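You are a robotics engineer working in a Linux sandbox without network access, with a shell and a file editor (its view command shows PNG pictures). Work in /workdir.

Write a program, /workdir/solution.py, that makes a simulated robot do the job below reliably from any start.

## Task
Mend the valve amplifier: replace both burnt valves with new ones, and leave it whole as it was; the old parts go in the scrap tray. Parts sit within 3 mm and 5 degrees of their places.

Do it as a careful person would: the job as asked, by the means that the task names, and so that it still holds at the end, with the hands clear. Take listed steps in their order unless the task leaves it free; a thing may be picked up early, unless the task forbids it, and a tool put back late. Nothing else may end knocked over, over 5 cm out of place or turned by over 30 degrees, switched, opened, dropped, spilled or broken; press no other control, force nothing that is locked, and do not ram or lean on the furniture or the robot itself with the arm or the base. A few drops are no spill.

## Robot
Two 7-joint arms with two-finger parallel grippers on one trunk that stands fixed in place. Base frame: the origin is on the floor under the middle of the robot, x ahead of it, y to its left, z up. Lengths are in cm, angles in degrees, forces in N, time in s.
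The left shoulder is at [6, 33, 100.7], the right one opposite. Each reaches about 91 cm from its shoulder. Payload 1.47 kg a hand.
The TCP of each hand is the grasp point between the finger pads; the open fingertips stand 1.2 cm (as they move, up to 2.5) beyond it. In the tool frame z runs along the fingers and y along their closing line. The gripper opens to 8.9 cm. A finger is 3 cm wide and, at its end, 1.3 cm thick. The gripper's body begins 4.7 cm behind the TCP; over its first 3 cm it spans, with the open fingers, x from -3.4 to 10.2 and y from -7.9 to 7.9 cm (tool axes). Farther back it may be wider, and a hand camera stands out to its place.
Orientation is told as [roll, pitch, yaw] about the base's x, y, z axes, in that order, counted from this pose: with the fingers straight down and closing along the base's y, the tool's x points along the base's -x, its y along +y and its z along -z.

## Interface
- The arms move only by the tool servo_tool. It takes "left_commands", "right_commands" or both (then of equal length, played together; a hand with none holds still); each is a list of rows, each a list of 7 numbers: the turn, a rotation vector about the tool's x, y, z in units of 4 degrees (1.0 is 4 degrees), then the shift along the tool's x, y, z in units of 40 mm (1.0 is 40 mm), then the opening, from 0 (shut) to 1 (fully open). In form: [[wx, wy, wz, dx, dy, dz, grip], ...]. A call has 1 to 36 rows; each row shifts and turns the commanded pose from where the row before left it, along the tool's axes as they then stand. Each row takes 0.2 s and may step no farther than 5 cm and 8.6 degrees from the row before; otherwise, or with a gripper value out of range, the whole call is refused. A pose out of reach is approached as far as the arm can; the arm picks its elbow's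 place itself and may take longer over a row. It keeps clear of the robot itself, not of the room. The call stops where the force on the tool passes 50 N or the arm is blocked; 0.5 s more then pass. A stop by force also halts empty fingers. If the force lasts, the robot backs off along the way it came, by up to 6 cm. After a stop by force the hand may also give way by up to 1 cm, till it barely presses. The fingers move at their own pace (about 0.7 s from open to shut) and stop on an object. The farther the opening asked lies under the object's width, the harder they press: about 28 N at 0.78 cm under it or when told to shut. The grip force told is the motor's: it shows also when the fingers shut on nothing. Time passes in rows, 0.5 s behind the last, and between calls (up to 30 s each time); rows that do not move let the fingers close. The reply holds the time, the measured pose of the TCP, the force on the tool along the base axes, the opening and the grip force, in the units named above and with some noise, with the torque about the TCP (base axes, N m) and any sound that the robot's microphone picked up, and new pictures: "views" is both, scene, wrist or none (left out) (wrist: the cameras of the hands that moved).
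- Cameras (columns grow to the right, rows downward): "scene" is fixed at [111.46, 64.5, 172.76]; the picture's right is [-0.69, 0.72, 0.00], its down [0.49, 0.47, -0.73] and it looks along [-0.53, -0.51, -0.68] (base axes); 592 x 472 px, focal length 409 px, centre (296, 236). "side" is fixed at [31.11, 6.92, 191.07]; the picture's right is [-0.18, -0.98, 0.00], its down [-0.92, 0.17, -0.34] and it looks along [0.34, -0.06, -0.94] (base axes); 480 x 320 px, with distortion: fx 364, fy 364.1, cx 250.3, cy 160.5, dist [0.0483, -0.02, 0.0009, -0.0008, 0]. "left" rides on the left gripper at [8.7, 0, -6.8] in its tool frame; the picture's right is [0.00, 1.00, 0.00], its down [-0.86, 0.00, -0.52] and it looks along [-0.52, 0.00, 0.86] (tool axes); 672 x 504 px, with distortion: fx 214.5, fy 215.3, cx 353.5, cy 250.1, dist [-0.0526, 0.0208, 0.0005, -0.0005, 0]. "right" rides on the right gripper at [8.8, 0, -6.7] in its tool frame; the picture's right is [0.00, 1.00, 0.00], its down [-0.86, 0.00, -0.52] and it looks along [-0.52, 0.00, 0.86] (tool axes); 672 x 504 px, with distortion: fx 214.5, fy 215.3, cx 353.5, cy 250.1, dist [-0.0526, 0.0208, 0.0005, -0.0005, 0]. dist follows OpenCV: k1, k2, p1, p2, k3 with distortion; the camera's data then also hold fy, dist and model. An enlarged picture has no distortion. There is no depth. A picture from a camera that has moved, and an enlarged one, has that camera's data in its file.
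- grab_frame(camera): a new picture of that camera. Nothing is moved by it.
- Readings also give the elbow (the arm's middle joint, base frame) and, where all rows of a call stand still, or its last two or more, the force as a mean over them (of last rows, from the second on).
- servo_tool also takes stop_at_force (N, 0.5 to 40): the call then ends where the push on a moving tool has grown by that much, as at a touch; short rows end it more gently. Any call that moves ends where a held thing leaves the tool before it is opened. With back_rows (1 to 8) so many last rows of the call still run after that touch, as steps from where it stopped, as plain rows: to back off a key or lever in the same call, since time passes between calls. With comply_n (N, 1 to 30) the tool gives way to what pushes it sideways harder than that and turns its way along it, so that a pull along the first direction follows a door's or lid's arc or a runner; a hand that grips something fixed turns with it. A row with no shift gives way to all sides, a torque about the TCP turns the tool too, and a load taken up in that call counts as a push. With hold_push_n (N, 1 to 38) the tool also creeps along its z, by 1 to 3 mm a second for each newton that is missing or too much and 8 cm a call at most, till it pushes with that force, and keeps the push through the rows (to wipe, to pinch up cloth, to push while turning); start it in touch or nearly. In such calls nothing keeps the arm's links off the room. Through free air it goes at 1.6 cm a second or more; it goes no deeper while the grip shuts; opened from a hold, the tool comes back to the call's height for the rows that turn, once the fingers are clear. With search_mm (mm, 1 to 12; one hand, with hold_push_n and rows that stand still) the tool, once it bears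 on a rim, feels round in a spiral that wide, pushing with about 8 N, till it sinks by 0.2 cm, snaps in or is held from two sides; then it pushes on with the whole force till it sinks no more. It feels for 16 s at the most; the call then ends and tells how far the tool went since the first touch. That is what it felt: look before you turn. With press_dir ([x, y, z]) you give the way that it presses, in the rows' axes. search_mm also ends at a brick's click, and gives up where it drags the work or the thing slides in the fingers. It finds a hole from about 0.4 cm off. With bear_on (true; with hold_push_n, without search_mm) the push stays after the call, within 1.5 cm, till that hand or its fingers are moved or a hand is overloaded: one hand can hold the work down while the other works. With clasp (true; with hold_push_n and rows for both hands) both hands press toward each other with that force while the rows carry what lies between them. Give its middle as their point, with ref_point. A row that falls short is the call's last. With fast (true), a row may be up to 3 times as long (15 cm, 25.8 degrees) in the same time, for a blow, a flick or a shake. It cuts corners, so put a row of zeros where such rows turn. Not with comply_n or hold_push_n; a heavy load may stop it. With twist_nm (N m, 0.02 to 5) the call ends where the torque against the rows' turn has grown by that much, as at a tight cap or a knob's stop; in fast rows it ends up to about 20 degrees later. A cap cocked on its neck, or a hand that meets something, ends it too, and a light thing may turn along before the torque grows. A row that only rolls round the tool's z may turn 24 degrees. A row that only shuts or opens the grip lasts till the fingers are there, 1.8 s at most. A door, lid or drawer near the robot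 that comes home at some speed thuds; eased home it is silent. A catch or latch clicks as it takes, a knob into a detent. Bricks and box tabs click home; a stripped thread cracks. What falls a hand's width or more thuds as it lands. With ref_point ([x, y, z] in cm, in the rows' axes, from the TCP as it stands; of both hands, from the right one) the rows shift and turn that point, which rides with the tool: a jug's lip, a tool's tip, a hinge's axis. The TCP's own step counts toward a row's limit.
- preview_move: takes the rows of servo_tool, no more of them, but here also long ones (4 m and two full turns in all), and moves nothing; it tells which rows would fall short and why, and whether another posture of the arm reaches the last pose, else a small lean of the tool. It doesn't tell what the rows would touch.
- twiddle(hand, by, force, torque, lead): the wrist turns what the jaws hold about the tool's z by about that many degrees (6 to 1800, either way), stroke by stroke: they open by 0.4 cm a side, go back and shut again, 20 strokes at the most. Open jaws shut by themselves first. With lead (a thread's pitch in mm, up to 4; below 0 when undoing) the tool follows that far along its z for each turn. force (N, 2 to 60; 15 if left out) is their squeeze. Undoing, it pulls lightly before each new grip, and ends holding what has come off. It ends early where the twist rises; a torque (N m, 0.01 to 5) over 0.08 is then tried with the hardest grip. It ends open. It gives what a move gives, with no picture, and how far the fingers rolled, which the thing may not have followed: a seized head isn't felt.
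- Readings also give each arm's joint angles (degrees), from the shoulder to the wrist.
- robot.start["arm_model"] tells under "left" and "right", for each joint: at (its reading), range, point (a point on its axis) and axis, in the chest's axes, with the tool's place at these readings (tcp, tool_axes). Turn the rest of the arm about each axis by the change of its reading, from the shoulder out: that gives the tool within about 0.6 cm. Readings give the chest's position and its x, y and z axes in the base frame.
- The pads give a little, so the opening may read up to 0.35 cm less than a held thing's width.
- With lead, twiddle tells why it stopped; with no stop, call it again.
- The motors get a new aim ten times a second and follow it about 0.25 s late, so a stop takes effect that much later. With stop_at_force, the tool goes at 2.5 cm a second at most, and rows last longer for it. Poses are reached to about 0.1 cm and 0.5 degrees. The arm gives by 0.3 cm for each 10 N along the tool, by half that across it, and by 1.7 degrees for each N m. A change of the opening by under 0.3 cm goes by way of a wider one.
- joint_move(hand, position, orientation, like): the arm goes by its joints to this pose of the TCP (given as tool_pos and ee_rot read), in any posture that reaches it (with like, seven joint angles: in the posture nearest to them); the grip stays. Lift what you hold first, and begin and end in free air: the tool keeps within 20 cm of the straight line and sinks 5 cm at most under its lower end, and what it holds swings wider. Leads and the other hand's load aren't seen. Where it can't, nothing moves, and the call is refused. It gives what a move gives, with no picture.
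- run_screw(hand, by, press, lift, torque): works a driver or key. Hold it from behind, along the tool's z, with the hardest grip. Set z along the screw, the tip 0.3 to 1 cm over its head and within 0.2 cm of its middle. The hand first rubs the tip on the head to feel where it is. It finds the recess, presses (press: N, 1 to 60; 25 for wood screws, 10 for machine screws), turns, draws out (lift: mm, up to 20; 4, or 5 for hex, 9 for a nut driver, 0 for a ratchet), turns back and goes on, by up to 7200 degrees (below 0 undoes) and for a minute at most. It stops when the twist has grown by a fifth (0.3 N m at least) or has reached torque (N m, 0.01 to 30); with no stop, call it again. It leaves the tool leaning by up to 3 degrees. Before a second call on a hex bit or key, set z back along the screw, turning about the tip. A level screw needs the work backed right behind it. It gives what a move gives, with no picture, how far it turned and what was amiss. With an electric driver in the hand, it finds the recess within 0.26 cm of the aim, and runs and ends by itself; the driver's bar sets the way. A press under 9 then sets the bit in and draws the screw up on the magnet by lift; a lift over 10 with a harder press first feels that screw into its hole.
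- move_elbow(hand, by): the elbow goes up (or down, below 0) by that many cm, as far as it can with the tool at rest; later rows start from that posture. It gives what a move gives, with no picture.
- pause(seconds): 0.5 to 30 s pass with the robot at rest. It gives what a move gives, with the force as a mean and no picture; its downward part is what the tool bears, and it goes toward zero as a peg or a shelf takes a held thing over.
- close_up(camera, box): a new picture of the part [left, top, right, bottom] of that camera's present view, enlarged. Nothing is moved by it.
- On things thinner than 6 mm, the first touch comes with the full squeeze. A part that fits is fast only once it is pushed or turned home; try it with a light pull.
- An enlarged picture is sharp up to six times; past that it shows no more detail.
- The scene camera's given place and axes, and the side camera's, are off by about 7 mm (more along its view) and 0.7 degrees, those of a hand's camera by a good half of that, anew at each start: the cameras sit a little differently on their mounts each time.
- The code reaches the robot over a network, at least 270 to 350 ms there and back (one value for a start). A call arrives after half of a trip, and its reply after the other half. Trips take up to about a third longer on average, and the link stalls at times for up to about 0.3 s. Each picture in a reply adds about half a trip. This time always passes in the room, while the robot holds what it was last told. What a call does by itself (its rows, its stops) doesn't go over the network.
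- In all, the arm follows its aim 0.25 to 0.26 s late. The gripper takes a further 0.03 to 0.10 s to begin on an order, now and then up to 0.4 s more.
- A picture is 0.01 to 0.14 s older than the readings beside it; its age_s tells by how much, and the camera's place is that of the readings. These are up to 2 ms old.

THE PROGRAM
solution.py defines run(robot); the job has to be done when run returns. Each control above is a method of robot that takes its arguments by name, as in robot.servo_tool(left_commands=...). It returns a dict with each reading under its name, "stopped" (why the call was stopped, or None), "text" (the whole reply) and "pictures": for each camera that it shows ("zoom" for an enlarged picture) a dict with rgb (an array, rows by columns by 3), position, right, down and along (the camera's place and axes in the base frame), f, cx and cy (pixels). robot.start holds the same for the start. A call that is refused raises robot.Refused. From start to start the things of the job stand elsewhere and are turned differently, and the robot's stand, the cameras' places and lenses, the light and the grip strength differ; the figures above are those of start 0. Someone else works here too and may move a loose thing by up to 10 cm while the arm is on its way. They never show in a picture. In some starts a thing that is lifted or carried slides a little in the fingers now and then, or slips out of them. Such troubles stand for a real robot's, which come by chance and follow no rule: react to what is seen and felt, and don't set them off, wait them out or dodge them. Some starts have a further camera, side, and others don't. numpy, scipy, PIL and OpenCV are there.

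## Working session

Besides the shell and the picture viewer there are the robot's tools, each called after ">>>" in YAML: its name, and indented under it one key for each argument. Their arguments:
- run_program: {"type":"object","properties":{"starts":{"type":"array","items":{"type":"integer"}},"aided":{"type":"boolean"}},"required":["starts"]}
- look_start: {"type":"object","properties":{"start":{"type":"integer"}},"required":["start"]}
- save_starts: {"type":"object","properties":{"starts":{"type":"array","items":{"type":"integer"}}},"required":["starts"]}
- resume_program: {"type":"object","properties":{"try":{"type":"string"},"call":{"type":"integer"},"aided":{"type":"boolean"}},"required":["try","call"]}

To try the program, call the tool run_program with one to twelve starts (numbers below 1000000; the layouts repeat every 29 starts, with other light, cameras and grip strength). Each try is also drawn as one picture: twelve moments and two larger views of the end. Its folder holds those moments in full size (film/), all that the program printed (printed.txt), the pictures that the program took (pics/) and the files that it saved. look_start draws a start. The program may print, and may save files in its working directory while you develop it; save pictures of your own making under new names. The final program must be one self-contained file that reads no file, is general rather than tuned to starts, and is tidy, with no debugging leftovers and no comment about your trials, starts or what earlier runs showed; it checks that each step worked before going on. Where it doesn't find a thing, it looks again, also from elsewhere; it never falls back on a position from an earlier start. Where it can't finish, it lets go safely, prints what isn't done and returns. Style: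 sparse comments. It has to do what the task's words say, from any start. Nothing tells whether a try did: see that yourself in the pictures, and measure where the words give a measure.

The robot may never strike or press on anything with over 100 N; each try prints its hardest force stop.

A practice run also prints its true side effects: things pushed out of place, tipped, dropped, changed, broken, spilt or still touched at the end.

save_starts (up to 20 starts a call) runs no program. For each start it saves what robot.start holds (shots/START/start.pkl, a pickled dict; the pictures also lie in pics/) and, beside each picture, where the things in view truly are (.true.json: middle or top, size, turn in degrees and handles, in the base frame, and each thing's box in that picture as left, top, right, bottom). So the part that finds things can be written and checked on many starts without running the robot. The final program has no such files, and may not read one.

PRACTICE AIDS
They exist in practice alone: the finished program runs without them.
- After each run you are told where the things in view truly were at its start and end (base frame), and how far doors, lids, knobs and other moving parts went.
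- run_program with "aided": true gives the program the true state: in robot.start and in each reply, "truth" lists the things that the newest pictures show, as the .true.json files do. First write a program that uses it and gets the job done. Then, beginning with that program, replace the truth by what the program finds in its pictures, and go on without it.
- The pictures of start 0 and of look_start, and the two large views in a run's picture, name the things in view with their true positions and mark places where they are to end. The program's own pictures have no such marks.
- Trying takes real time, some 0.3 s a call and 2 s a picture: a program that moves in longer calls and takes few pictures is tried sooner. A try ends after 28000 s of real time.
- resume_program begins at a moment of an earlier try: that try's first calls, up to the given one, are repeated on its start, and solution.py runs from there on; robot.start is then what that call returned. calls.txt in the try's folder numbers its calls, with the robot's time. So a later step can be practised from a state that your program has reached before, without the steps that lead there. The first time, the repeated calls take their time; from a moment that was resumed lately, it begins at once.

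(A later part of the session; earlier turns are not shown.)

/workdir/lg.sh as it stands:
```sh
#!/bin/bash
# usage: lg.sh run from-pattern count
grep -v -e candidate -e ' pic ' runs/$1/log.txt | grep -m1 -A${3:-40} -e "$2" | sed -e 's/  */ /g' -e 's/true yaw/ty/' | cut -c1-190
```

>>> run_program:
  starts: [3,6,7,18,24,26]
  aided: true

```text
start 3: the program ran to its end; ended at 196 s after 123 calls; force stops 0; side effects: burnt valve was dropped, not set down; picture: runs/028_start3/film.png
truly, at the start (base frame, cm): valve cage middle [41.6, -7.0, 86.2], turned -90.0 degrees; small valve middle [41.6, 1.1, 83.0], turned -90.0 degrees; small valve middle [41.6, -3.6, 83.0], turned -90.0 degrees; power valve middle [48.0, 15.7, 79.5], turned 28.0 degrees; power valve middle [44.8, 25.9, 79.5], turned 161.0 degrees; burnt valve middle [41.6, -9.0, 83.9], turned -90.0 degrees; burnt valve middle [41.6, -14.5, 83.9], turned -90.0 degrees; scrap tray top [43.0, -31.5, 75.4], turned -90.0 degrees; valve holder middle [39.0, 18.0, 76.3], turned -90.0 degrees; valve amplifier treble knob middle [36.5, -13.2, 77.6], turned to 150.0 degrees (shut 0.0, open 300.0); valve amplifier middle [44.8, -7.0, 80.8], turned -90.0 degrees; valve amplifier bass knob middle [36.5, -9.1, 77.6], turned to 150.0 degrees (shut 0.0, open 300.0); scrap tray middle [43.0, -31.5, 76.5], turned -90.0 degrees; valve amplifier gain knob middle [36.5, -4.9, 77.6], turned to 150.0 degrees (shut 0.0, open 300.0); straight instrument plug middle [59.0, 23.3, 75.6], turned 0.0 degrees; instrument cord middle [67.5, -7.6, 75.3]
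truly, at the end (base frame, cm): valve cage middle [40.9, 54.0, 80.7], turned -90.0 degrees; small valve middle [41.6, 1.1, 83.0], turned -90.0 degrees; small valve middle [41.6, -3.6, 83.0], turned -90.0 degrees; power valve middle [48.0, 15.7, 79.5], turned 28.0 degrees; power valve middle [44.8, 25.9, 79.5], turned 161.0 degrees; burnt valve middle [52.1, -23.4, 76.6], turned 94.0 degrees; burnt valve middle [40.4, -34.3, 79.9], turned -151.0 degrees; scrap tray top [43.0, -31.7, 75.4], turned -91.0 degrees; valve amplifier middle [44.8, -7.0, 80.8], turned -90.0 degrees; valve amplifier treble knob middle [36.5, -13.2, 77.6], turned to 150.0 degrees (shut 0.0, open 300.0); scrap tray middle [43.0, -31.7, 76.5], turned -91.0 degrees; valve amplifier bass knob middle [36.5, -9.1, 77.6], turned to 150.0 degrees (shut 0.0, open 300.0); instrument cord middle [67.5, -7.6, 75.3]; valve amplifier gain knob middle [36.5, -4.9, 77.6], turned to 150.0 degrees (shut 0.0, open 300.0); leaflet middle [94.4, -18.9, 88.3], turned -96.0 degrees
truly, parts that move: valve amplifier treble knob turns from 0 (shut) to 300 (open) degrees: 150 at the start, 150 to 150 on the way, 150 at the end; valve amplifier bass knob turns from 0 (shut) to 300 (open) degrees: 150 at the start, 150 to 150 on the way, 150 at the end; valve amplifier gain knob turns from 0 (shut) to 300 (open) degrees: 150 at the start, 150 to 150 on the way, 150 at the end; amplifier treble knob turns from 0 (shut) to 300 (open) degrees: 150 at the start, 150 to 150 on the way, 150 at the end; channel four fader slides from 0 (shut) to 56 (open) mm: -0 at the start, -0 to -0 on the way, -0 at the end; channel three fader slides from 0 (shut) to 56 (open) mm: 28 at the start, 28 to 28 on the way, 28 at the end; channel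 two fader slides from 0 (shut) to 56 (open) mm: -0 at the start, -0 to -0 on the way, -0 at the end; channel one fader slides from 0 (shut) to 56 (open) mm: 4 at the start, 4 to 4 on the way, 4 at the end
scrapping burnt valve 2: the burnt valve slipped out of the fingers
scrapping burnt valve 2: the burnt valve can't be grasped where it is
scrapping burnt valve 2: the burnt valve can't be grasped where it is
scrapping burnt valve 2: the burnt valve can't be grasped where it is

start 6: the program ran to its end; ended at 370 s after 228 calls; force stops 0; side effects: burnt valve on the floor; burnt valve was dropped, not set down; picture: runs/028_start6/film.png
truly, at the start (base frame, cm): valve cage middle [46.6, -7.0, 86.2], turned -90.0 degrees; small valve middle [46.6, 1.1, 83.0], turned -90.0 degrees; small valve middle [46.6, -3.6, 83.0], turned -90.0 degrees; power valve middle [49.2, 29.9, 79.5], turned -130.0 degrees; power valve middle [53.8, 10.0, 79.5], turned -162.0 degrees; burnt valve middle [46.6, -9.0, 83.9], turned -90.0 degrees; burnt valve middle [46.6, -14.5, 83.9], turned -90.0 degrees; scrap tray top [48.0, -31.5, 75.4], turned -90.0 degrees; valve holder middle [44.0, 18.0, 76.3], turned -90.0 degrees; valve amplifier gain knob middle [41.5, -4.9, 77.6], turned to 150.0 degrees (shut 0.0, open 300.0); valve amplifier middle [49.8, -7.0, 80.8], turned -90.0 degrees; straight instrument plug middle [64.0, 23.3, 75.6], turned 0.0 degrees; valve amplifier treble knob middle [41.5, -13.2, 77.6], turned to 150.0 degrees (shut 0.0, open 300.0); valve amplifier bass knob middle [41.5, -9.1, 77.6], turned to 150.0 degrees (shut 0.0, open 300.0); scrap tray middle [48.0, -31.5, 76.5], turned -90.0 degrees
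truly, at the end (base frame, cm): valve cage middle [55.1, 56.0, 80.7], turned -90.0 degrees; small valve middle [46.6, 1.1, 83.0], turned -90.0 degrees; small valve middle [46.6, -3.6, 83.0], turned -90.0 degrees; power valve middle [49.2, 29.9, 79.5], turned -130.0 degrees; power valve middle [53.8, 10.0, 79.5], turned -162.0 degrees; burnt valve middle [46.6, -9.0, 83.9], turned -90.0 degrees; burnt valve middle [12.5, -25.5, 1.6], turned -81.0 degrees; scrap tray top [48.0, -31.6, 75.4], turned -90.0 degrees; valve holder middle [44.0, 18.0, 76.3], turned -90.0 degrees; straight instrument plug middle [64.0, 23.3, 75.6], turned 0.0 degrees; valve amplifier middle [49.8, -7.0, 80.8], turned -90.0 degrees; valve amplifier gain knob middle [41.5, -4.9, 77.6], turned to 150.0 degrees (shut 0.0, open 300.0); straight instrument plug middle [80.5, 19.3, 75.6], turned 0.0 degrees; headphones middle [77.5, 38.0, 79.0], turned -90.0 degrees; valve amplifier bass knob middle [41.5, -9.1, 77.6], turned to 150.0 degrees (shut 0.0, open 300.0); amplifier treble knob middle [91.6, 16.1, 97.9], turned to 150.0 degrees (shut 0.0, open 300.0)
truly, parts that move: valve amplifier gain knob turns from 0 (shut) to 300 (open) degrees: 150 at the start, 150 to 150 on the way, 150 at the end; valve amplifier treble knob turns from 0 (shut) to 300 (open) degrees: 150 at the start, 150 to 150 on the way, 150 at the end; valve amplifier bass knob turns from 0 (shut) to 300 (open) degrees: 150 at the start, 150 to 150 on the way, 150 at the end; channel four fader slides from 0 (shut) to 56 (open) mm: -0 at the start, -0 to -0 on the way, -0 at the end; main fader slides from 0 (shut) to 56 (open) mm: 40 at the start, 40 to 40 on the way, 40 at the end; channel three fader slides from 0 (shut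) to 56 (open) mm: 28 at the start, 28 to 28 on the way, 28 at the end; channel two fader slides from 0 (shut) to 56 (open) mm: -0 at the start, -0 to -0 on the way, -0 at the end; channel one fader slides from 0 (shut) to 56 (open) mm: 4 at the start, 4 to 4 on the way, 4 at the end
scrapping burnt valve 1: the burnt valve slipped out of the fingers
scrapping burnt valve 1: the burnt valve was not found
scrapping burnt valve 1: the burnt valve was not found
scrapping burnt valve 1: the burnt valve was not found

start 7: the program ran to its end; ended at 408 s after 253 calls; force stops 0; side effects: burnt valve was dropped, not set down; picture: runs/028_start7/film.png
truly, at the start (base frame, cm): valve cage middle [41.6, -2.0, 86.2], turned -90.0 degrees; small valve middle [41.6, 6.1, 83.0], turned -90.0 degrees; small valve middle [41.6, 1.4, 83.0], turned -90.0 degrees; power valve middle [40.5, 35.5, 79.5], turned 157.0 degrees; power valve middle [43.9, 18.1, 79.5], turned 137.0 degrees; burnt valve middle [41.6, -4.0, 83.9], turned -90.0 degrees; burnt valve middle [41.6, -9.5, 83.9], turned -90.0 degrees; scrap tray top [43.0, -26.5, 75.4], turned -90.0 degrees; valve amplifier middle [44.8, -2.0, 80.8], turned -90.0 degrees; valve amplifier treble knob middle [36.5, -8.2, 77.6], turned to 150.0 degrees (shut 0.0, open 300.0); valve amplifier bass knob middle [36.5, -4.1, 77.6], turned to 150.0 degrees (shut 0.0, open 300.0); valve amplifier gain knob middle [36.5, 0.1, 77.6], turned to 150.0 degrees (shut 0.0, open 300.0); scrap tray middle [43.0, -26.5, 76.5], turned -90.0 degrees; valve holder middle [50.2, 24.1, 76.3], turned -108.0 degrees; instrument cord middle [67.5, -2.6, 75.3]; straight instrument plug middle [59.0, 28.3, 75.6], turned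 0.0 degrees
truly, at the end (base frame, cm): valve cage middle [65.1, 22.0, 80.7], turned -89.0 degrees; small valve middle [41.6, 6.1, 83.0], turned -90.0 degrees; small valve middle [41.6, 1.4, 83.0], turned -90.0 degrees; power valve middle [40.5, 35.5, 79.5], turned 157.0 degrees; power valve middle [43.9, 18.1, 79.5], turned 137.0 degrees; burnt valve middle [41.3, -29.6, 77.0], turned 123.0 degrees; burnt valve middle [39.2, -23.1, 77.9], turned 25.0 degrees; scrap tray top [43.0, -26.5, 75.4], turned -90.0 degrees; scrap tray middle [43.0, -26.5, 76.5], turned -90.0 degrees; valve amplifier treble knob middle [36.5, -8.2, 77.6], turned to 150.0 degrees (shut 0.0, open 300.0); valve amplifier bass knob middle [36.5, -4.1, 77.6], turned to 150.0 degrees (shut 0.0, open 300.0); valve amplifier middle [44.8, -2.0, 80.8], turned -90.0 degrees; valve amplifier gain knob middle [36.5, 0.1, 77.6], turned to 150.0 degrees (shut 0.0, open 300.0); instrument cord middle [67.5, -2.6, 75.3]
truly, parts that move: valve amplifier treble knob turns from 0 (shut) to 300 (open) degrees: 150 at the start, 150 to 150 on the way, 150 at the end; valve amplifier bass knob turns from 0 (shut) to 300 (open) degrees: 150 at the start, 150 to 150 on the way, 150 at the end; valve amplifier gain knob turns from 0 (shut) to 300 (open) degrees: 150 at the start, 150 to 150 on the way, 150 at the end; channel three fader slides from 0 (shut) to 56 (open) mm: 28 at the start, 28 to 28 on the way, 28 at the end; channel two fader slides from 0 (shut) to 56 (open) mm: -0 at the start, -0 to -0 on the way, -0 at the end; channel one fader slides from 0 (shut) to 56 (open) mm: 4 at the start, 4 to 4 on the way, 4 at the end; channel three pan knob turns from 0 (shut) to 300 (open) degrees: 140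 at the start, 140 to 140 on the way, 140 at the end; channel four fader slides from 0 (shut) to 56 (open) mm: -0 at the start, -0 to -0 on the way, -0 at the end
scrapping burnt valve 2: the burnt valve slipped out of the fingers
scrapping burnt valve 2: the burnt valve was not found
scrapping burnt valve 2: the burnt valve was not found
scrapping burnt valve 2: the burnt valve was not found

start 18: the program ran to its end; ended at 383 s after 230 calls; force stops 0; side effects: burnt valve was dropped, not set down; picture: runs/028_start18/film.png
truly, at the start (base frame, cm): valve cage middle [46.6, -7.0, 86.2], turned -90.0 degrees; small valve middle [46.6, 1.1, 83.0], turned -90.0 degrees; small valve middle [46.6, -3.6, 83.0], turned -90.0 degrees; power valve middle [53.1, 18.9, 79.5], turned 56.0 degrees; power valve middle [48.3, 30.3, 79.5], turned -33.0 degrees; burnt valve middle [46.6, -9.0, 83.9], turned -90.0 degrees; burnt valve middle [46.6, -14.5, 83.9], turned -90.0 degrees; scrap tray top [48.0, -31.5, 75.4], turned -90.0 degrees; valve holder middle [44.0, 18.0, 76.3], turned -90.0 degrees; valve amplifier treble knob middle [41.5, -13.2, 77.6], turned to 150.0 degrees (shut 0.0, open 300.0); valve amplifier bass knob middle [41.5, -9.1, 77.6], turned to 150.0 degrees (shut 0.0, open 300.0); valve amplifier middle [49.8, -7.0, 80.8], turned -90.0 degrees; valve amplifier gain knob middle [41.5, -4.9, 77.6], turned to 150.0 degrees (shut 0.0, open 300.0); scrap tray middle [48.0, -31.5, 76.5], turned -90.0 degrees; straight instrument plug middle [64.0, 23.3, 75.6], turned 0.0 degrees; instrument cord middle [72.5, -7.6, 75.3]
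truly, at the end (base frame, cm): valve cage middle [54.9, 55.9, 80.7], turned -90.0 degrees; small valve middle [46.6, 1.1, 83.0], turned -90.0 degrees; small valve middle [46.6, -3.6, 83.0], turned -90.0 degrees; power valve middle [53.1, 18.9, 79.5], turned 56.0 degrees; power valve middle [48.3, 30.3, 79.5], turned -33.0 degrees; burnt valve middle [46.6, -9.0, 83.9], turned -90.0 degrees; burnt valve middle [44.4, -35.6, 78.5], turned 67.0 degrees; scrap tray top [48.0, -31.5, 75.4], turned -90.0 degrees; valve amplifier treble knob middle [41.5, -13.2, 77.6], turned to 150.0 degrees (shut 0.0, open 300.0); valve amplifier bass knob middle [41.5, -9.1, 77.6], turned to 150.0 degrees (shut 0.0, open 300.0); valve amplifier gain knob middle [41.5, -4.9, 77.6], turned to 150.0 degrees (shut 0.0, open 300.0); valve amplifier middle [49.8, -7.0, 80.8], turned -90.0 degrees; scrap tray middle [48.0, -31.5, 76.5], turned -90.0 degrees; valve holder middle [44.0, 18.0, 76.3], turned -90.0 degrees; instrument cord middle [72.5, -7.6, 75.3]
truly, parts that move: valve amplifier treble knob turns from 0 (shut) to 300 (open) degrees: 150 at the start, 150 to 150 on the way, 150 at the end; valve amplifier bass knob turns from 0 (shut) to 300 (open) degrees: 150 at the start, 150 to 150 on the way, 150 at the end; valve amplifier gain knob turns from 0 (shut) to 300 (open) degrees: 150 at the start, 150 to 150 on the way, 150 at the end; channel four fader slides from 0 (shut) to 56 (open) mm: -0 at the start, -0 to -0 on the way, -0 at the end; main fader slides from 0 (shut) to 56 (open) mm: 40 at the start, 40 to 40 on the way, 40 at the end; channel three fader slides from 0 (shut) to 56 (open) mm: 28 at the start, 28 to 28 on the way, 28 at the end; channel two fader slides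 from 0 (shut) to 56 (open) mm: -0 at the start, -0 to -0 on the way, -0 at the end; channel one fader slides from 0 (shut) to 56 (open) mm: 4 at the start, 4 to 4 on the way, 4 at the end
scrapping burnt valve 1: the burnt valve slipped out of the fingers
scrapping burnt valve 1: the burnt valve was not found
scrapping burnt valve 1: the burnt valve was not found
scrapping burnt valve 1: the burnt valve was not found

start 24: the program ran to its end; ended at 374 s after 235 calls; force stops 0; side effects: burnt valve was dropped, not set down; picture: runs/028_start24/film.png
truly, at the start (base frame, cm): valve cage middle [51.6, -2.0, 86.2], turned -90.0 degrees; small valve middle [51.6, 6.1, 83.0], turned -90.0 degrees; small valve middle [51.6, 1.4, 83.0], turned -90.0 degrees; power valve middle [60.2, 20.3, 79.5], turned -142.0 degrees; power valve middle [48.9, 40.9, 76.6], turned -11.0 degrees; burnt valve middle [51.6, -4.0, 83.9], turned -90.0 degrees; burnt valve middle [51.6, -9.5, 83.9], turned -90.0 degrees; scrap tray top [53.0, -26.5, 75.4], turned -90.0 degrees; valve amplifier treble knob middle [46.5, -8.2, 77.6], turned to 150.0 degrees (shut 0.0, open 300.0); valve amplifier bass knob middle [46.5, -4.1, 77.6], turned to 150.0 degrees (shut 0.0, open 300.0); valve holder middle [50.4, 28.1, 76.3], turned -100.0 degrees; valve amplifier gain knob middle [46.5, 0.1, 77.6], turned to 150.0 degrees (shut 0.0, open 300.0); valve amplifier middle [54.8, -2.0, 80.8], turned -90.0 degrees; scrap tray middle [53.0, -26.5, 76.5], turned -90.0 degrees; straight instrument plug middle [69.0, 28.3, 75.6], turned 0.0 degrees
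truly, at the end (base frame, cm): valve cage middle [63.1, 61.8, 80.7], turned -90.0 degrees; small valve middle [51.6, 6.1, 83.0], turned -90.0 degrees; small valve middle [51.6, 1.4, 83.0], turned -90.0 degrees; power valve middle [51.6, -9.5, 83.9], turned -140.0 degrees; power valve middle [48.9, 40.9, 76.6], turned -11.0 degrees; burnt valve middle [56.0, -23.4, 79.9], turned -128.0 degrees; burnt valve middle [56.0, -30.2, 77.0], turned -119.0 degrees; scrap tray top [53.0, -26.6, 75.4], turned -90.0 degrees; valve amplifier treble knob middle [46.5, -8.2, 77.6], turned to 150.0 degrees (shut 0.0, open 300.0); valve amplifier bass knob middle [46.5, -4.1, 77.6], turned to 150.0 degrees (shut 0.0, open 300.0); valve amplifier middle [54.8, -2.0, 80.8], turned -90.0 degrees; valve amplifier gain knob middle [46.5, 0.1, 77.6], turned to 150.0 degrees (shut 0.0, open 300.0); scrap tray middle [53.0, -26.6, 76.5], turned -90.0 degrees; instrument cord middle [77.5, -2.6, 75.3]; valve holder middle [50.4, 28.1, 76.3], turned -100.0 degrees; straight instrument plug middle [69.0, 28.3, 75.6], turned 0.0 degrees
truly, parts that move: valve amplifier treble knob turns from 0 (shut) to 300 (open) degrees: 150 at the start, 150 to 150 on the way, 150 at the end; valve amplifier bass knob turns from 0 (shut) to 300 (open) degrees: 150 at the start, 150 to 150 on the way, 150 at the end; valve amplifier gain knob turns from 0 (shut) to 300 (open) degrees: 150 at the start, 150 to 150 on the way, 150 at the end; channel four fader slides from 0 (shut) to 56 (open) mm: -0 at the start, -0 to -0 on the way, -0 at the end; main fader slides from 0 (shut) to 56 (open) mm: 40 at the start, 40 to 40 on the way, 40 at the end; channel three fader slides from 0 (shut) to 56 (open) mm: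 28 at the start, 28 to 28 on the way, 28 at the end; channel two fader slides from 0 (shut) to 56 (open) mm: -0 at the start, -0 to -0 on the way, -0 at the end; channel one fader slides from 0 (shut) to 56 (open) mm: 4 at the start, 4 to 4 on the way, 4 at the end
scrapping burnt valve 1: the burnt valve slipped out of the fingers
scrapping burnt valve 2: the burnt valve slipped out of the fingers
fitting new valve 1: the new valve slipped out of the fingers
fitting new valve 2: no new valve can be grasped where it is
fitting new valve 2: no new valve can be grasped where it is
fitting new valve 2: no new valve can be grasped where it is
fitting new valve 2: no new valve can be grasped where it is

start 26: the program ran to its end; ended at 395 s after 245 calls; force stops 0; side effects: burnt valve on the floor; burnt valve was dropped, not set down; picture: runs/028_start26/film.png
truly, at the start (base frame, cm): valve cage middle [51.6, -2.0, 86.2], turned -90.0 degrees; small valve middle [51.6, 6.1, 83.0], turned -90.0 degrees; small valve middle [51.6, 1.4, 83.0], turned -90.0 degrees; power valve middle [60.1, 18.1, 79.5], turned -113.0 degrees; power valve middle [59.1, 24.7, 79.5], turned -1.0 degrees; burnt valve middle [51.6, -4.0, 83.9], turned -90.0 degrees; burnt valve middle [51.6, -9.5, 83.9], turned -90.0 degrees; scrap tray top [53.0, -26.5, 75.4], turned -90.0 degrees; valve amplifier treble knob middle [46.5, -8.2, 77.6], turned to 150.0 degrees (shut 0.0, open 300.0); scrap tray middle [53.0, -26.5, 76.5], turned -90.0 degrees; valve amplifier bass knob middle [46.5, -4.1, 77.6], turned to 150.0 degrees (shut 0.0, open 300.0); valve amplifier gain knob middle [46.5, 0.1, 77.6], turned to 150.0 degrees (shut 0.0, open 300.0); valve amplifier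 middle [54.8, -2.0, 80.8], turned -90.0 degrees; valve holder middle [49.0, 23.0, 76.3], turned -90.0 degrees
truly, at the end (base frame, cm): valve cage middle [51.0, 52.0, 80.7], turned -90.0 degrees; small valve middle [51.6, 6.1, 83.0], turned -90.0 degrees; small valve middle [51.6, 1.4, 83.0], turned -90.0 degrees; power valve middle [60.1, 18.1, 79.5], turned -113.0 degrees; power valve middle [59.1, 24.7, 79.5], turned -1.0 degrees; burnt valve middle [51.6, -4.0, 83.9], turned -90.0 degrees; burnt valve middle [33.4, -30.5, 1.6], turned 75.0 degrees; scrap tray top [53.0, -26.5, 75.4], turned -90.0 degrees; valve holder middle [49.0, 23.0, 76.3], turned -90.0 degrees; straight instrument plug middle [69.0, 28.3, 75.6], turned 0.0 degrees; headphones middle [82.5, 43.0, 79.0], turned -90.0 degrees; valve amplifier middle [54.8, -2.0, 80.8], turned -90.0 degrees; valve amplifier gain knob middle [46.5, 0.1, 77.6], turned to 150.0 degrees (shut 0.0, open 300.0); straight instrument plug middle [85.5, 24.3, 75.6], turned 0.0 degrees; valve amplifier bass knob middle [46.5, -4.1, 77.6], turned to 150.0 degrees (shut 0.0, open 300.0); amplifier volume knob middle [96.6, 28.9, 97.9], turned to 0.0 degrees (shut 0.0, open 300.0)
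truly, parts that move: valve amplifier treble knob turns from 0 (shut) to 300 (open) degrees: 150 at the start, 150 to 150 on the way, 150 at the end; valve amplifier bass knob turns from 0 (shut) to 300 (open) degrees: 150 at the start, 150 to 150 on the way, 150 at the end; valve amplifier gain knob turns from 0 (shut) to 300 (open) degrees: 150 at the start, 150 to 150 on the way, 150 at the end; amplifier treble knob turns from 0 (shut) to 300 (open) degrees: 150 at the start, 150 to 150 on the way, 150 at the end; channel two fader slides from 0 (shut) to 56 (open) mm: -0 at the start, -0 to -0 on the way, -0 at the end; channel one fader slides from 0 (shut) to 56 (open) mm: 4 at the start, 4 to 4 on the way, 4 at the end; channel four fader slides from 0 (shut) to 56 (open) mm: -0 at the start, -0 to -0 on the way, -0 at the end; main fader slides from 0 (shut) to 56 (open) mm: 40 at the start, 40 to 40 on the way, 40 at the end
taking the cage off: the cage slipped out of the fingers
scrapping burnt valve 1: the burnt valve slipped out of the fingers
scrapping burnt valve 1: the burnt valve was not found
scrapping burnt valve 1: the burnt valve was not found
scrapping burnt valve 1: the burnt valve was not found
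```

```bash
cd /workdir && for s in 3 7 18 24; do echo "== $s"; grep -e DROP -e LANDED -e '!!' -e 'locate valve' runs/028_start$s/log.txt | sed -e 's/  */ /g' | cut -c1-170 | uniq | head -14; done; ./lg.sh 028_start24 'DROP new' 70 | grep -v pause | cut -c1-150
```

```text
== 3
# locate valve [47.97 15.69 79.46] yaw 0.0 tilt 0.0 az 0 0.8 ERR [-0.03 -0.01 -0.04] true yaw 28.0 tilt 0
# locate valve [44.76 25.91 79.45] yaw 0.0 tilt 0.0 az 0 0.81 ERR [-0.04 0.01 -0.05] true yaw 161.0 tilt 0
# DROP burnt valve [ 43.26 -16.95 88.56] yaw -138.0 tilt 0.1 az 51 [-1.59 -9.93 13.62]
# !! scrapping burnt valve 2: the burnt valve slipped out of the fingers 
# locate valve [ 52.03 -23.41 76.62] yaw -0.0 tilt 92.0 az -178 0.6 ERR [ 4.03 -39.11 -2.88] true yaw 28.0 tilt 0
# LANDED [([7.3, -16.4, 1.7], 94.0, 92), ([-4.4, -27.3, 5.0], -151.0, 0)] ERR [-0.07 -0.01 0.02] true yaw 94.0 tilt 92
# !! scrapping burnt valve 2: the burnt valve can't be grasped where it is 
== 7
# locate valve [40.45 35.51 79.52] yaw 0.0 tilt 0.0 az 0 0.81 ERR [-0.05 0.01 0.02] true yaw 157.0 tilt 0
# locate valve [43.89 18.1 79.52] yaw 0.0 tilt 0.0 az 0 0.76 ERR [-0.01 0. 0.02] true yaw 137.0 tilt 0
# DROP burnt valve [ 43.7 -12.79 88.99] yaw -140.5 tilt 0.1 az 50 [ -1.04 -10.86 13.96]
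# !! scrapping burnt valve 2: the burnt valve slipped out of the fingers 
# locate valve [ 38.96 -23.37 77.18] yaw 180.0 tilt 91.6 az -36 0.31 ERR [ -4.94 -41.47 -2.32] true yaw 137.0 tilt 0
# locate valve [40.47 -2.2 82.01] yaw 90.0 tilt 91.9 az -75 0.18 ERR [ -3.43 -20.3 2.51] true yaw 137.0 tilt 0
# locate valve [41.42 -5.74 82.08] yaw 90.0 tilt 92.0 az -91 0.29 ERR [ -2.48 -23.84 2.58] true yaw 137.0 tilt 0
# locate valve [ 47.28 -21.85 76.91] yaw -0.0 tilt 92.0 az 178 0.22 ERR [ 3.38 -39.95 -2.59] true yaw 137.0 tilt 0
# locate valve [47.75 19.45 76.6 ] yaw -90.0 tilt 92.0 az 81 0.2 ERR [ 3.85 1.35 -2.9 ] true yaw 137.0 tilt 0
# locate valve [41.32 -8.58 83.73] yaw 0.0 tilt 0.0 az 0 0.31 ERR [ -2.58 -26.68 4.23] true yaw 137.0 tilt 0
# locate valve [48.94 16.44 79.53] yaw 0.0 tilt 0.0 az 0 0.14 ERR [ 5.04 -1.66 0.03] true yaw 137.0 tilt 0
# locate valve [48.79 10.25 84.23] yaw 0.0 tilt 0.0 az 0 0.19 ERR [ 4.89 -7.85 4.73] true yaw 137.0 tilt 0
# LANDED [([-3.4, -27.7, 2.0], 123.0, 92), ([-5.5, -21.2, 2.9], 25.0, 71)] lost
# !! scrapping burnt valve 2: the burnt valve was not found 
== 18
# locate valve [53.08 18.91 79.55] yaw 0.0 tilt 0.0 az 0 0.81 ERR [-0.02 0.01 0.05] true yaw 56.0 tilt 0
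# locate valve [48.27 30.31 79.54] yaw 0.0 tilt 0.0 az 0 0.8 ERR [-0.03 0.01 0.04] true yaw -33.0 tilt 0
# DROP burnt valve [ 46.27 -20.52 89.15] yaw -138.5 tilt 0.0 az -129 [ -3.52 -13.52 14.11]
# !! scrapping burnt valve 1: the burnt valve slipped out of the fingers 
# locate valve [ 33.17 -16.49 76.62] yaw 90.0 tilt 92.0 az -85 0.19 ERR [-19.93 -35.39 -2.88] true yaw 56.0 tilt 0
# locate valve [ 44.38 -35.16 77.2 ] yaw -90.0 tilt 91.9 az 76 0.32 ERR [ -8.72 -54.06 -2.3 ] true yaw 56.0 tilt 0
# locate valve [ 33.37 -21.25 76.47] yaw -90.0 tilt 92.0 az 89 0.25 ERR [-19.73 -40.15 -3.03] true yaw 56.0 tilt 0
# locate valve [ 44.33 -35.21 77.14] yaw -90.0 tilt 91.9 az 76 0.32 ERR [ -8.77 -54.11 -2.36] true yaw 56.0 tilt 0
# locate valve [43.01 19.45 76.48] yaw 90.0 tilt 92.0 az -99 0.19 ERR [-10.09 0.55 -3.02] true yaw 56.0 tilt 0
# locate valve [55.45 4.59 82.09] yaw -90.0 tilt 92.0 az 88 0.15 ERR [ 2.35 -14.31 2.59] true yaw 56.0 tilt 0
# locate valve [44.35 12.3 79.53] yaw 0.0 tilt 0.0 az 0 0.13 ERR [-8.75 -6.6 0.03] true yaw 56.0 tilt 0
# locate valve [ 33.4 -24.67 76.53] yaw 90.0 tilt 92.0 az -87 0.23 ERR [-19.7 -43.57 -2.97] true yaw 56.0 tilt 0
# LANDED [([-3.2, -2.0, 8.9], -90.0, 0), ([-5.4, -28.6, 3.5], 67.0, 119)] lost
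# !! scrapping burnt valve 1: the burnt valve was not found 
== 24
# locate valve [48.83 40.97 76.67] yaw -90.0 tilt 92.0 az 83 0.58 ERR [-0.07 0.07 0.07] true yaw -11.0 tilt 92
# locate valve [60.19 20.3 79.63] yaw 0.0 tilt 0.0 az 0 0.8 ERR [-0.01 0. 0.13] true yaw -142.0 tilt 0
# DROP burnt valve [ 51.2 -17.25 89.25] yaw -126.0 tilt 0.1 az -123 [ -3.55 -15.22 14.1 ]
# !! scrapping burnt valve 1: the burnt valve slipped out of the fingers 
# locate valve [ 56.01 -30.06 77.04] yaw 0.0 tilt 91.8 az 154 0.61 ERR [ -4.19 -50.36 -2.46] true yaw -142.0 tilt 0
# LANDED [([-3.2, -2.0, 8.8], -90.0, 0), ([1.2, -28.2, 1.9], -119.0, 92)] ERR [0.01 0.14 0.04] true yaw -119.0 tilt 92
# DROP burnt valve [52.47 -7.39 88.04] yaw -128.2 tilt 0.0 az 0 [-2.28 -5.37 12.9 ]
# !! scrapping burnt valve 2: the burnt valve slipped out of the fingers 
# locate valve [ 55.61 -11.15 82.04] yaw 90.0 tilt 92.0 az -87 0.71 ERR [ -4.59 -31.45 2.54] true yaw -142.0 tilt 0
# LANDED [([0.8, -9.1, 7.0], -176.0, 92), ([1.2, -28.2, 1.9], -119.0, 92)] ERR [ 0.01 -0.05 -0.06] true yaw -176.0 tilt 92
# DROP new valve [59.13 16.56 85.54] yaw 163.1 tilt 0.1 az -16 [ 4.37 18.58 10.39]
# !! fitting new valve 1: the new valve slipped out of the fingers 
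# locate valve [51.57 18.55 76.65] yaw -0.0 tilt 91.6 az -145 0.64 ERR [-0.13 -0.05 0.05] true yaw 128.0 tilt 92
# LANDED [([-3.1, 20.6, 1.5], 128.0, 92), ([-5.9, 42.9, 1.5], -11.0, 92)] ERR [-0.13 -0.05 0.05] true yaw 128.0 tilt 92
# DROP new valve [59.13 16.56 85.54] yaw 163.1 tilt 0.1 az -16 [ 4.37 18.58 10.39]
# TRUTH power valve [52.3, 17.9, 76.6] yaw 170.0 tilt 92
 177 t282 L servo6 [58.52 14.75 90.53] az -18 tl 0 w 4.33 F[-1 0 0] J3 3 J7 2 sw 4.3 
# TRUTH power valve [51.7, 18.6, 76.6] yaw 128.0 tilt 92
 178 t284 L servo1 [58.53 14.74 90.5 ] az -18 tl 0 w 0.01 F[0 0 0] J3 3 J7 2 sw 4.3 
# !! fitting new valve 1: the new valve slipped out of the fingers 
 179 t286 L servo1 [58.53 14.75 90.5 ] az -18 tl 0 w 4.41 F[1 0 1] J3 3 J7 2 sw 4.3 
# == fitting new valve 1 
 180 t287 L servo1 [58.53 14.74 90.5 ] az -18 tl 0 w 8.86 F[0 0 0] J3 3 J7 2 sw 4.3 
 181 t288 L servo2 [58.42 14.78 95.42] az -18 tl 0 w 8.86 F[0 0 0] J3 3 J7 2 sw 4.4 
 182 t291 L joint [57.21 11.24 95.52] az 251 tl 5 w 8.86 F[0 0 0] J3 3 J7 -90 sw 4.3 
 183 t292 L servo1 [57.21 11.23 95.39] az 251 tl 5 w 8.86 F[0 0 0] J3 3 J7 -89 sw 4.3 
 186 t295 L servo1 [57.21 11.24 95.51] az 251 tl 5 w 8.86 F[0 0 0] J3 3 J7 -89 sw 4.3 
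 187 t298 L joint [56.84 15.21 95.93] az -19 tl 25 w 8.86 F[ 1 -1 0] J3 -4 J7 1 sw 5.2 
 188 t299 L servo1 [56.79 15.22 95.71] az -19 tl 25 w 8.86 F[0 0 0] J3 -4 J7 1 sw 5.2 
 191 t301 L servo1 [56.77 15.13 95.81] az -19 tl 25 w 8.86 F[1 0 0] J3 -4 J7 1 sw 5.2 
 192 t304 L joint [59.96 18.23 95.47] az 71 tl 5 w 8.86 F[0 0 0] J3 -0 J7 90 sw 4.3 
 193 t305 L servo1 [59.96 18.23 95.5 ] az 71 tl 5 w 8.86 F[0 0 0] J3 -0 J7 90 sw 4.3 
 196 t309 L servo1 [60. 18.32 95.73] az 71 tl 5 w 8.86 F[-1 1 1] J3 -0 J7 90 sw 4.3 
 197 t311 L servo4 [54.1 21.64 96.55] az 52 tl 10 w 8.86 F[1 0 0] J3 0 J7 75 sw 4.9 
# locate valve [51.57 18.55 76.65] yaw -0.0 tilt 91.6 az -145 0.64 ERR [-0.13 -0.05 0.05] ty 128.0 tilt 92
# LANDED [([-3.1, 20.6, 1.5], 128.0, 92), ([-5.9, 42.9, 1.5], -11.0, 92)] ERR [-0.13 -0.05 0.05] ty 128.0 tilt 92
 200 t314 L servo1 [54.1 21.64 96.54] az 52 tl 10 w 4.00 F[0 0 0] J3 0 J7 75 sw 4.9 
 201 t315 L servo1 [54.02 21.54 96.76] az 52 tl 10 w 4.03 F[ 0 -1 0] J3 0 J7 75 sw 4.9 
 202 t320 L joint [49.46 17.05 96.49] az 215 tl 0 w 4.00 F[ 0 -1 0] J3 4 J7 -125 sw 5.2 
 203 t322 L servo5 [49.53 17.11 82.08] az 215 tl 0 w 4.00 F[ 0 0 -1] J3 4 J7 -124 sw 4.6 
# locate new valve [51.63 18.52 76.75] yaw -0.0 tilt 91.6 az -145 0.73 ERR [-0.07 -0.08 0.15] ty 128.0 tilt 92
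 205 t324 L servo1 [49.52 17.15 82.21] az 215 tl 0 w 4.00 F[0 0 1] J3 4 J7 -124 sw 4.6 
 206 t326 L servo9 [49.5 17.08 78.12] az 215 tl 0 w 4.00 F[0 1 1] J3 0 J7 -124 sw 4.3 {'stop_at_force': 5} 
# locate new valve [51.59 18.52 76.77] yaw -0.0 tilt 91.6 az -145 0.74 ERR [-0.11 -0.08 0.17] ty 128.0 tilt 92
 208 t328 L servo1 [49.48 17.08 78.11] az 215 tl 0 w 4.00 F[-1 1 0] J3 0 J7 -124 sw 4.3 
 209 t329 L servo1 [49.45 16.99 78.01] az 215 tl 0 w 4.00 F[0 1 0] J3 0 J7 -124 sw 4.3 
 210 t330 L servo1 [49.46 16.99 78. ] az 215 tl 0 w 2.86 F[0 0 0] J3 0 J7 -124 sw 4.3 
 211 t332 L servo5 [49.44 17.05 80.96] az 215 tl 0 w 2.86 F[ 0 0 -1] J3 1 J7 -124 sw 4.4 
# in hand new valve [51.58 18.57 79.73] yaw -134.4 tilt 91.6 az -145 [0.74 0.76] [ 0. 0. -0.] ERR [-0.12 -0.03 0.23] ty 128.0 tilt 92
 213 t335 L servo2 [49.49 17.06 84.24] az 215 tl 0 w 2.86 F[0 0 1] J3 1 J7 -124 sw 4.6 
 214 t343 L servo36 [50.14 -4.63 93.43] az 7 tl 75 w 2.86 F[0 0 0] J3 -10 J7 90 sw 2.0 
 215 t346 L servo12 [50.3 -9.65 90.52] az -0 tl 92 w 2.86 F[-1 0 0] J3 -12 J7 155 sw 1.1 
 216 t347 L servo1 [50.39 -9.54 90.04] az -0 tl 92 w 2.86 F[0 0 1] J3 -12 J7 156 sw 1.1 
# amp [54.57 -2.1 75.15] yaw 0.1 tilt 0.0 az 0 0.49 0.21 ERR [-0.23 -0.1 0.18] ty -90.0 tilt 0
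# in hand new valve [51.69 -9.54 87.45] yaw 179.9 tilt 0.2 az -32 [0.66 0.67 0.67] [-0. -0. 0.] ERR [-0.21 -0.04 0.05] ty -140.0 tilt 1
 219 t350 L servo1 [50.24 -9.64 88.68] az -0 tl 92 w 2.86 F[0 1 0] J3 -12 J7 157 sw 0.9 
 220 t351 L servo1 [50.05 -9.57 88.88] az -0 tl 92 w 2.86 F[1 1 0] J3 -12 J7 157 sw 0.9 
 221 t355 L servo15 [50.05 -9.53 86.58] az 0 tl 92 w 2.86 F[2 2 1] J3 -11 J7 159 sw 0.5 {'stop_at_force': 8} TOUCH heard: snap
# lowered True [-0.02 0.09 -0.05] ERR [-0.22 -0.02 0.1 ] ty -140.0 tilt 0
 222 t356 L servo3 [50.05 -9.53 86.58] az 0 tl 92 w 2.86 F[-3 4 13] J3 -11 J7 159 sw 0.5 {'hold_push_n': 12} 
 223 t358 L servo4 [50.05 -9.52 86.58] az 0 tl 92 w 2.86 F[5 0 5] J3 -11 J7 159 sw 0.5 
 224 t359 L servo4 [50.06 -9.52 86.58] az 0 tl 92 w 2.86 F[1 2 5] J3 -11 J7 159 sw 0.5 
 225 t361 L servo4 [50.06 -9.52 86.58] az 0 tl 92 w 2.86 F[2 2 3] J3 -11 J7 159 sw 0.5 
 226 t362 L servo4 [50.06 -9.52 86.59] az 0 tl 92 w 2.86 F[-1 -1 4] J3 -11 J7 159 sw 0.6 
 227 t364 L servo4 [50.06 -9.52 86.59] az 0 tl 92 w 2.86 F[-1 0 4] J3 -11 J7 159 sw 0.6 
 228 t366 L servo4 [50.06 -9.52 86.59] az 0 tl 92 w 2.86 F[ 0 -3 -2] J3 -11 J7 159 sw 0.6 
# in hand new valve [51.37 -9.52 84.01] yaw -179.9 tilt 0.2 az 140 [0.68 0.69 0.69] [0. 0. 0.] ERR [-0.23 -0.02 0.11] ty -140.0 tilt 0
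# pushed [-0.02 0.09 -0.04] ERR [-0.23 -0.02 0.11] ty -140.0 tilt 0
 230 t368 L servo4 [50.06 -9.51 86.59] az 0 tl 92 w 2.86 F[ 1 -3 -2] J3 -11 J7 159 sw 0.6 
 231 t369 L servo4 [50.05 -9.51 86.59] az 0 tl 92 w 2.86 F[ 5 -4 -6] J3 -11 J7 159 sw 0.6 
# pull 5.8 0.3 0.0
 232 t371 L servo4 [50.05 -9.52 86.59] az -0 tl 92 w 2.86 F[ 0 -1 0] J3 -11 J7 159 sw 0.6 
 233 t372 L servo1 [50.06 -9.51 86.6 ] az 0 tl 92 w 4.75 F[ 0 -1 0] J3 -11 J7 159 sw 0.6 
 234 t374 L servo4 [50.09 -9.43 91.53] az -0 tl 92 w 4.74 F[ 0 -1 0] J3 -11 J7 154 sw 1.4 
# locate new valve [51.35 -9.48 84.05] yaw 180.0 tilt 0.0 az 0 0.72 ERR [-0.25 0.02 0.15] ty -140.0 tilt 0
# == fitting new valve 2 
# !! fitting new valve 2: no new valve can be grasped where it is 
# == fitting new valve 2 
# !! fitting new valve 2: no new valve can be grasped where it is 
# == fitting new valve 2 
# !! fitting new valve 2: no new valve can be grasped where it is 
```

```bash
cd /workdir; ls; wc -l src/*.py; cat mk.sh; ls runs | tail -30
```

```text
aft.py
an.py
cap
cap.py
dl.py
dry.py
fp.py
good_024.py
kin.py
lg.sh
lib.py
mem.py
mk.sh
mont.py
pics
rp.py
runs
sh.py
shots
solution.py
src
start0
sub.py
summ.py
summ.txt
t1.py
t10.py
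t102.py
t11.py
t12.py
t13.py
t14.py
t15.py
t16.py
t17.py
t18.py
t19.py
t2.py
t20.py
t21.py
t22.py
t23.py
t3.py
t4.py
t5.py
t6.py
t7.py
t8.py
t9.py
tc.py
tl.py
tl2.py
tl3.py
util.py
v
  190 src/a_geom.py
  188 src/b_arm.py
  171 src/c_view.py
   60 src/d_cal.py
   56 src/dev.py
   33 src/e1.py
   54 src/e2.py
   78 src/e_fit.py
  170 src/f_shapes.py
  218 src/g_bench.py
  285 src/h_hand.py
  311 src/i_job.py
   52 src/x0.py
   38 src/x1.py
   60 src/x2.py
   12 src/x3.py
 1976 total
#!/bin/bash
cd /workdir
cat src/[a-k]_*.py src/dev.py > lib.py
cp lib.py solution.py
[ -n "$1" ] && cat lib.py src/$1.py > solution.py
python3 -c "import ast;ast.parse(open('solution.py').read())"
025_start13
025_start2
025_start4
025_start5
025_start8
025_start9
026_start1
026_start11
026_start13
026_start2
026_start4
026_start5
026_start8
026_start9
027_start29
027_start39
027_start50
027_start51
027_start53
027_start56
027_start81
027_start82
027_start85
027_start87
028_start18
028_start24
028_start26
028_start3
028_start6
028_start7
```

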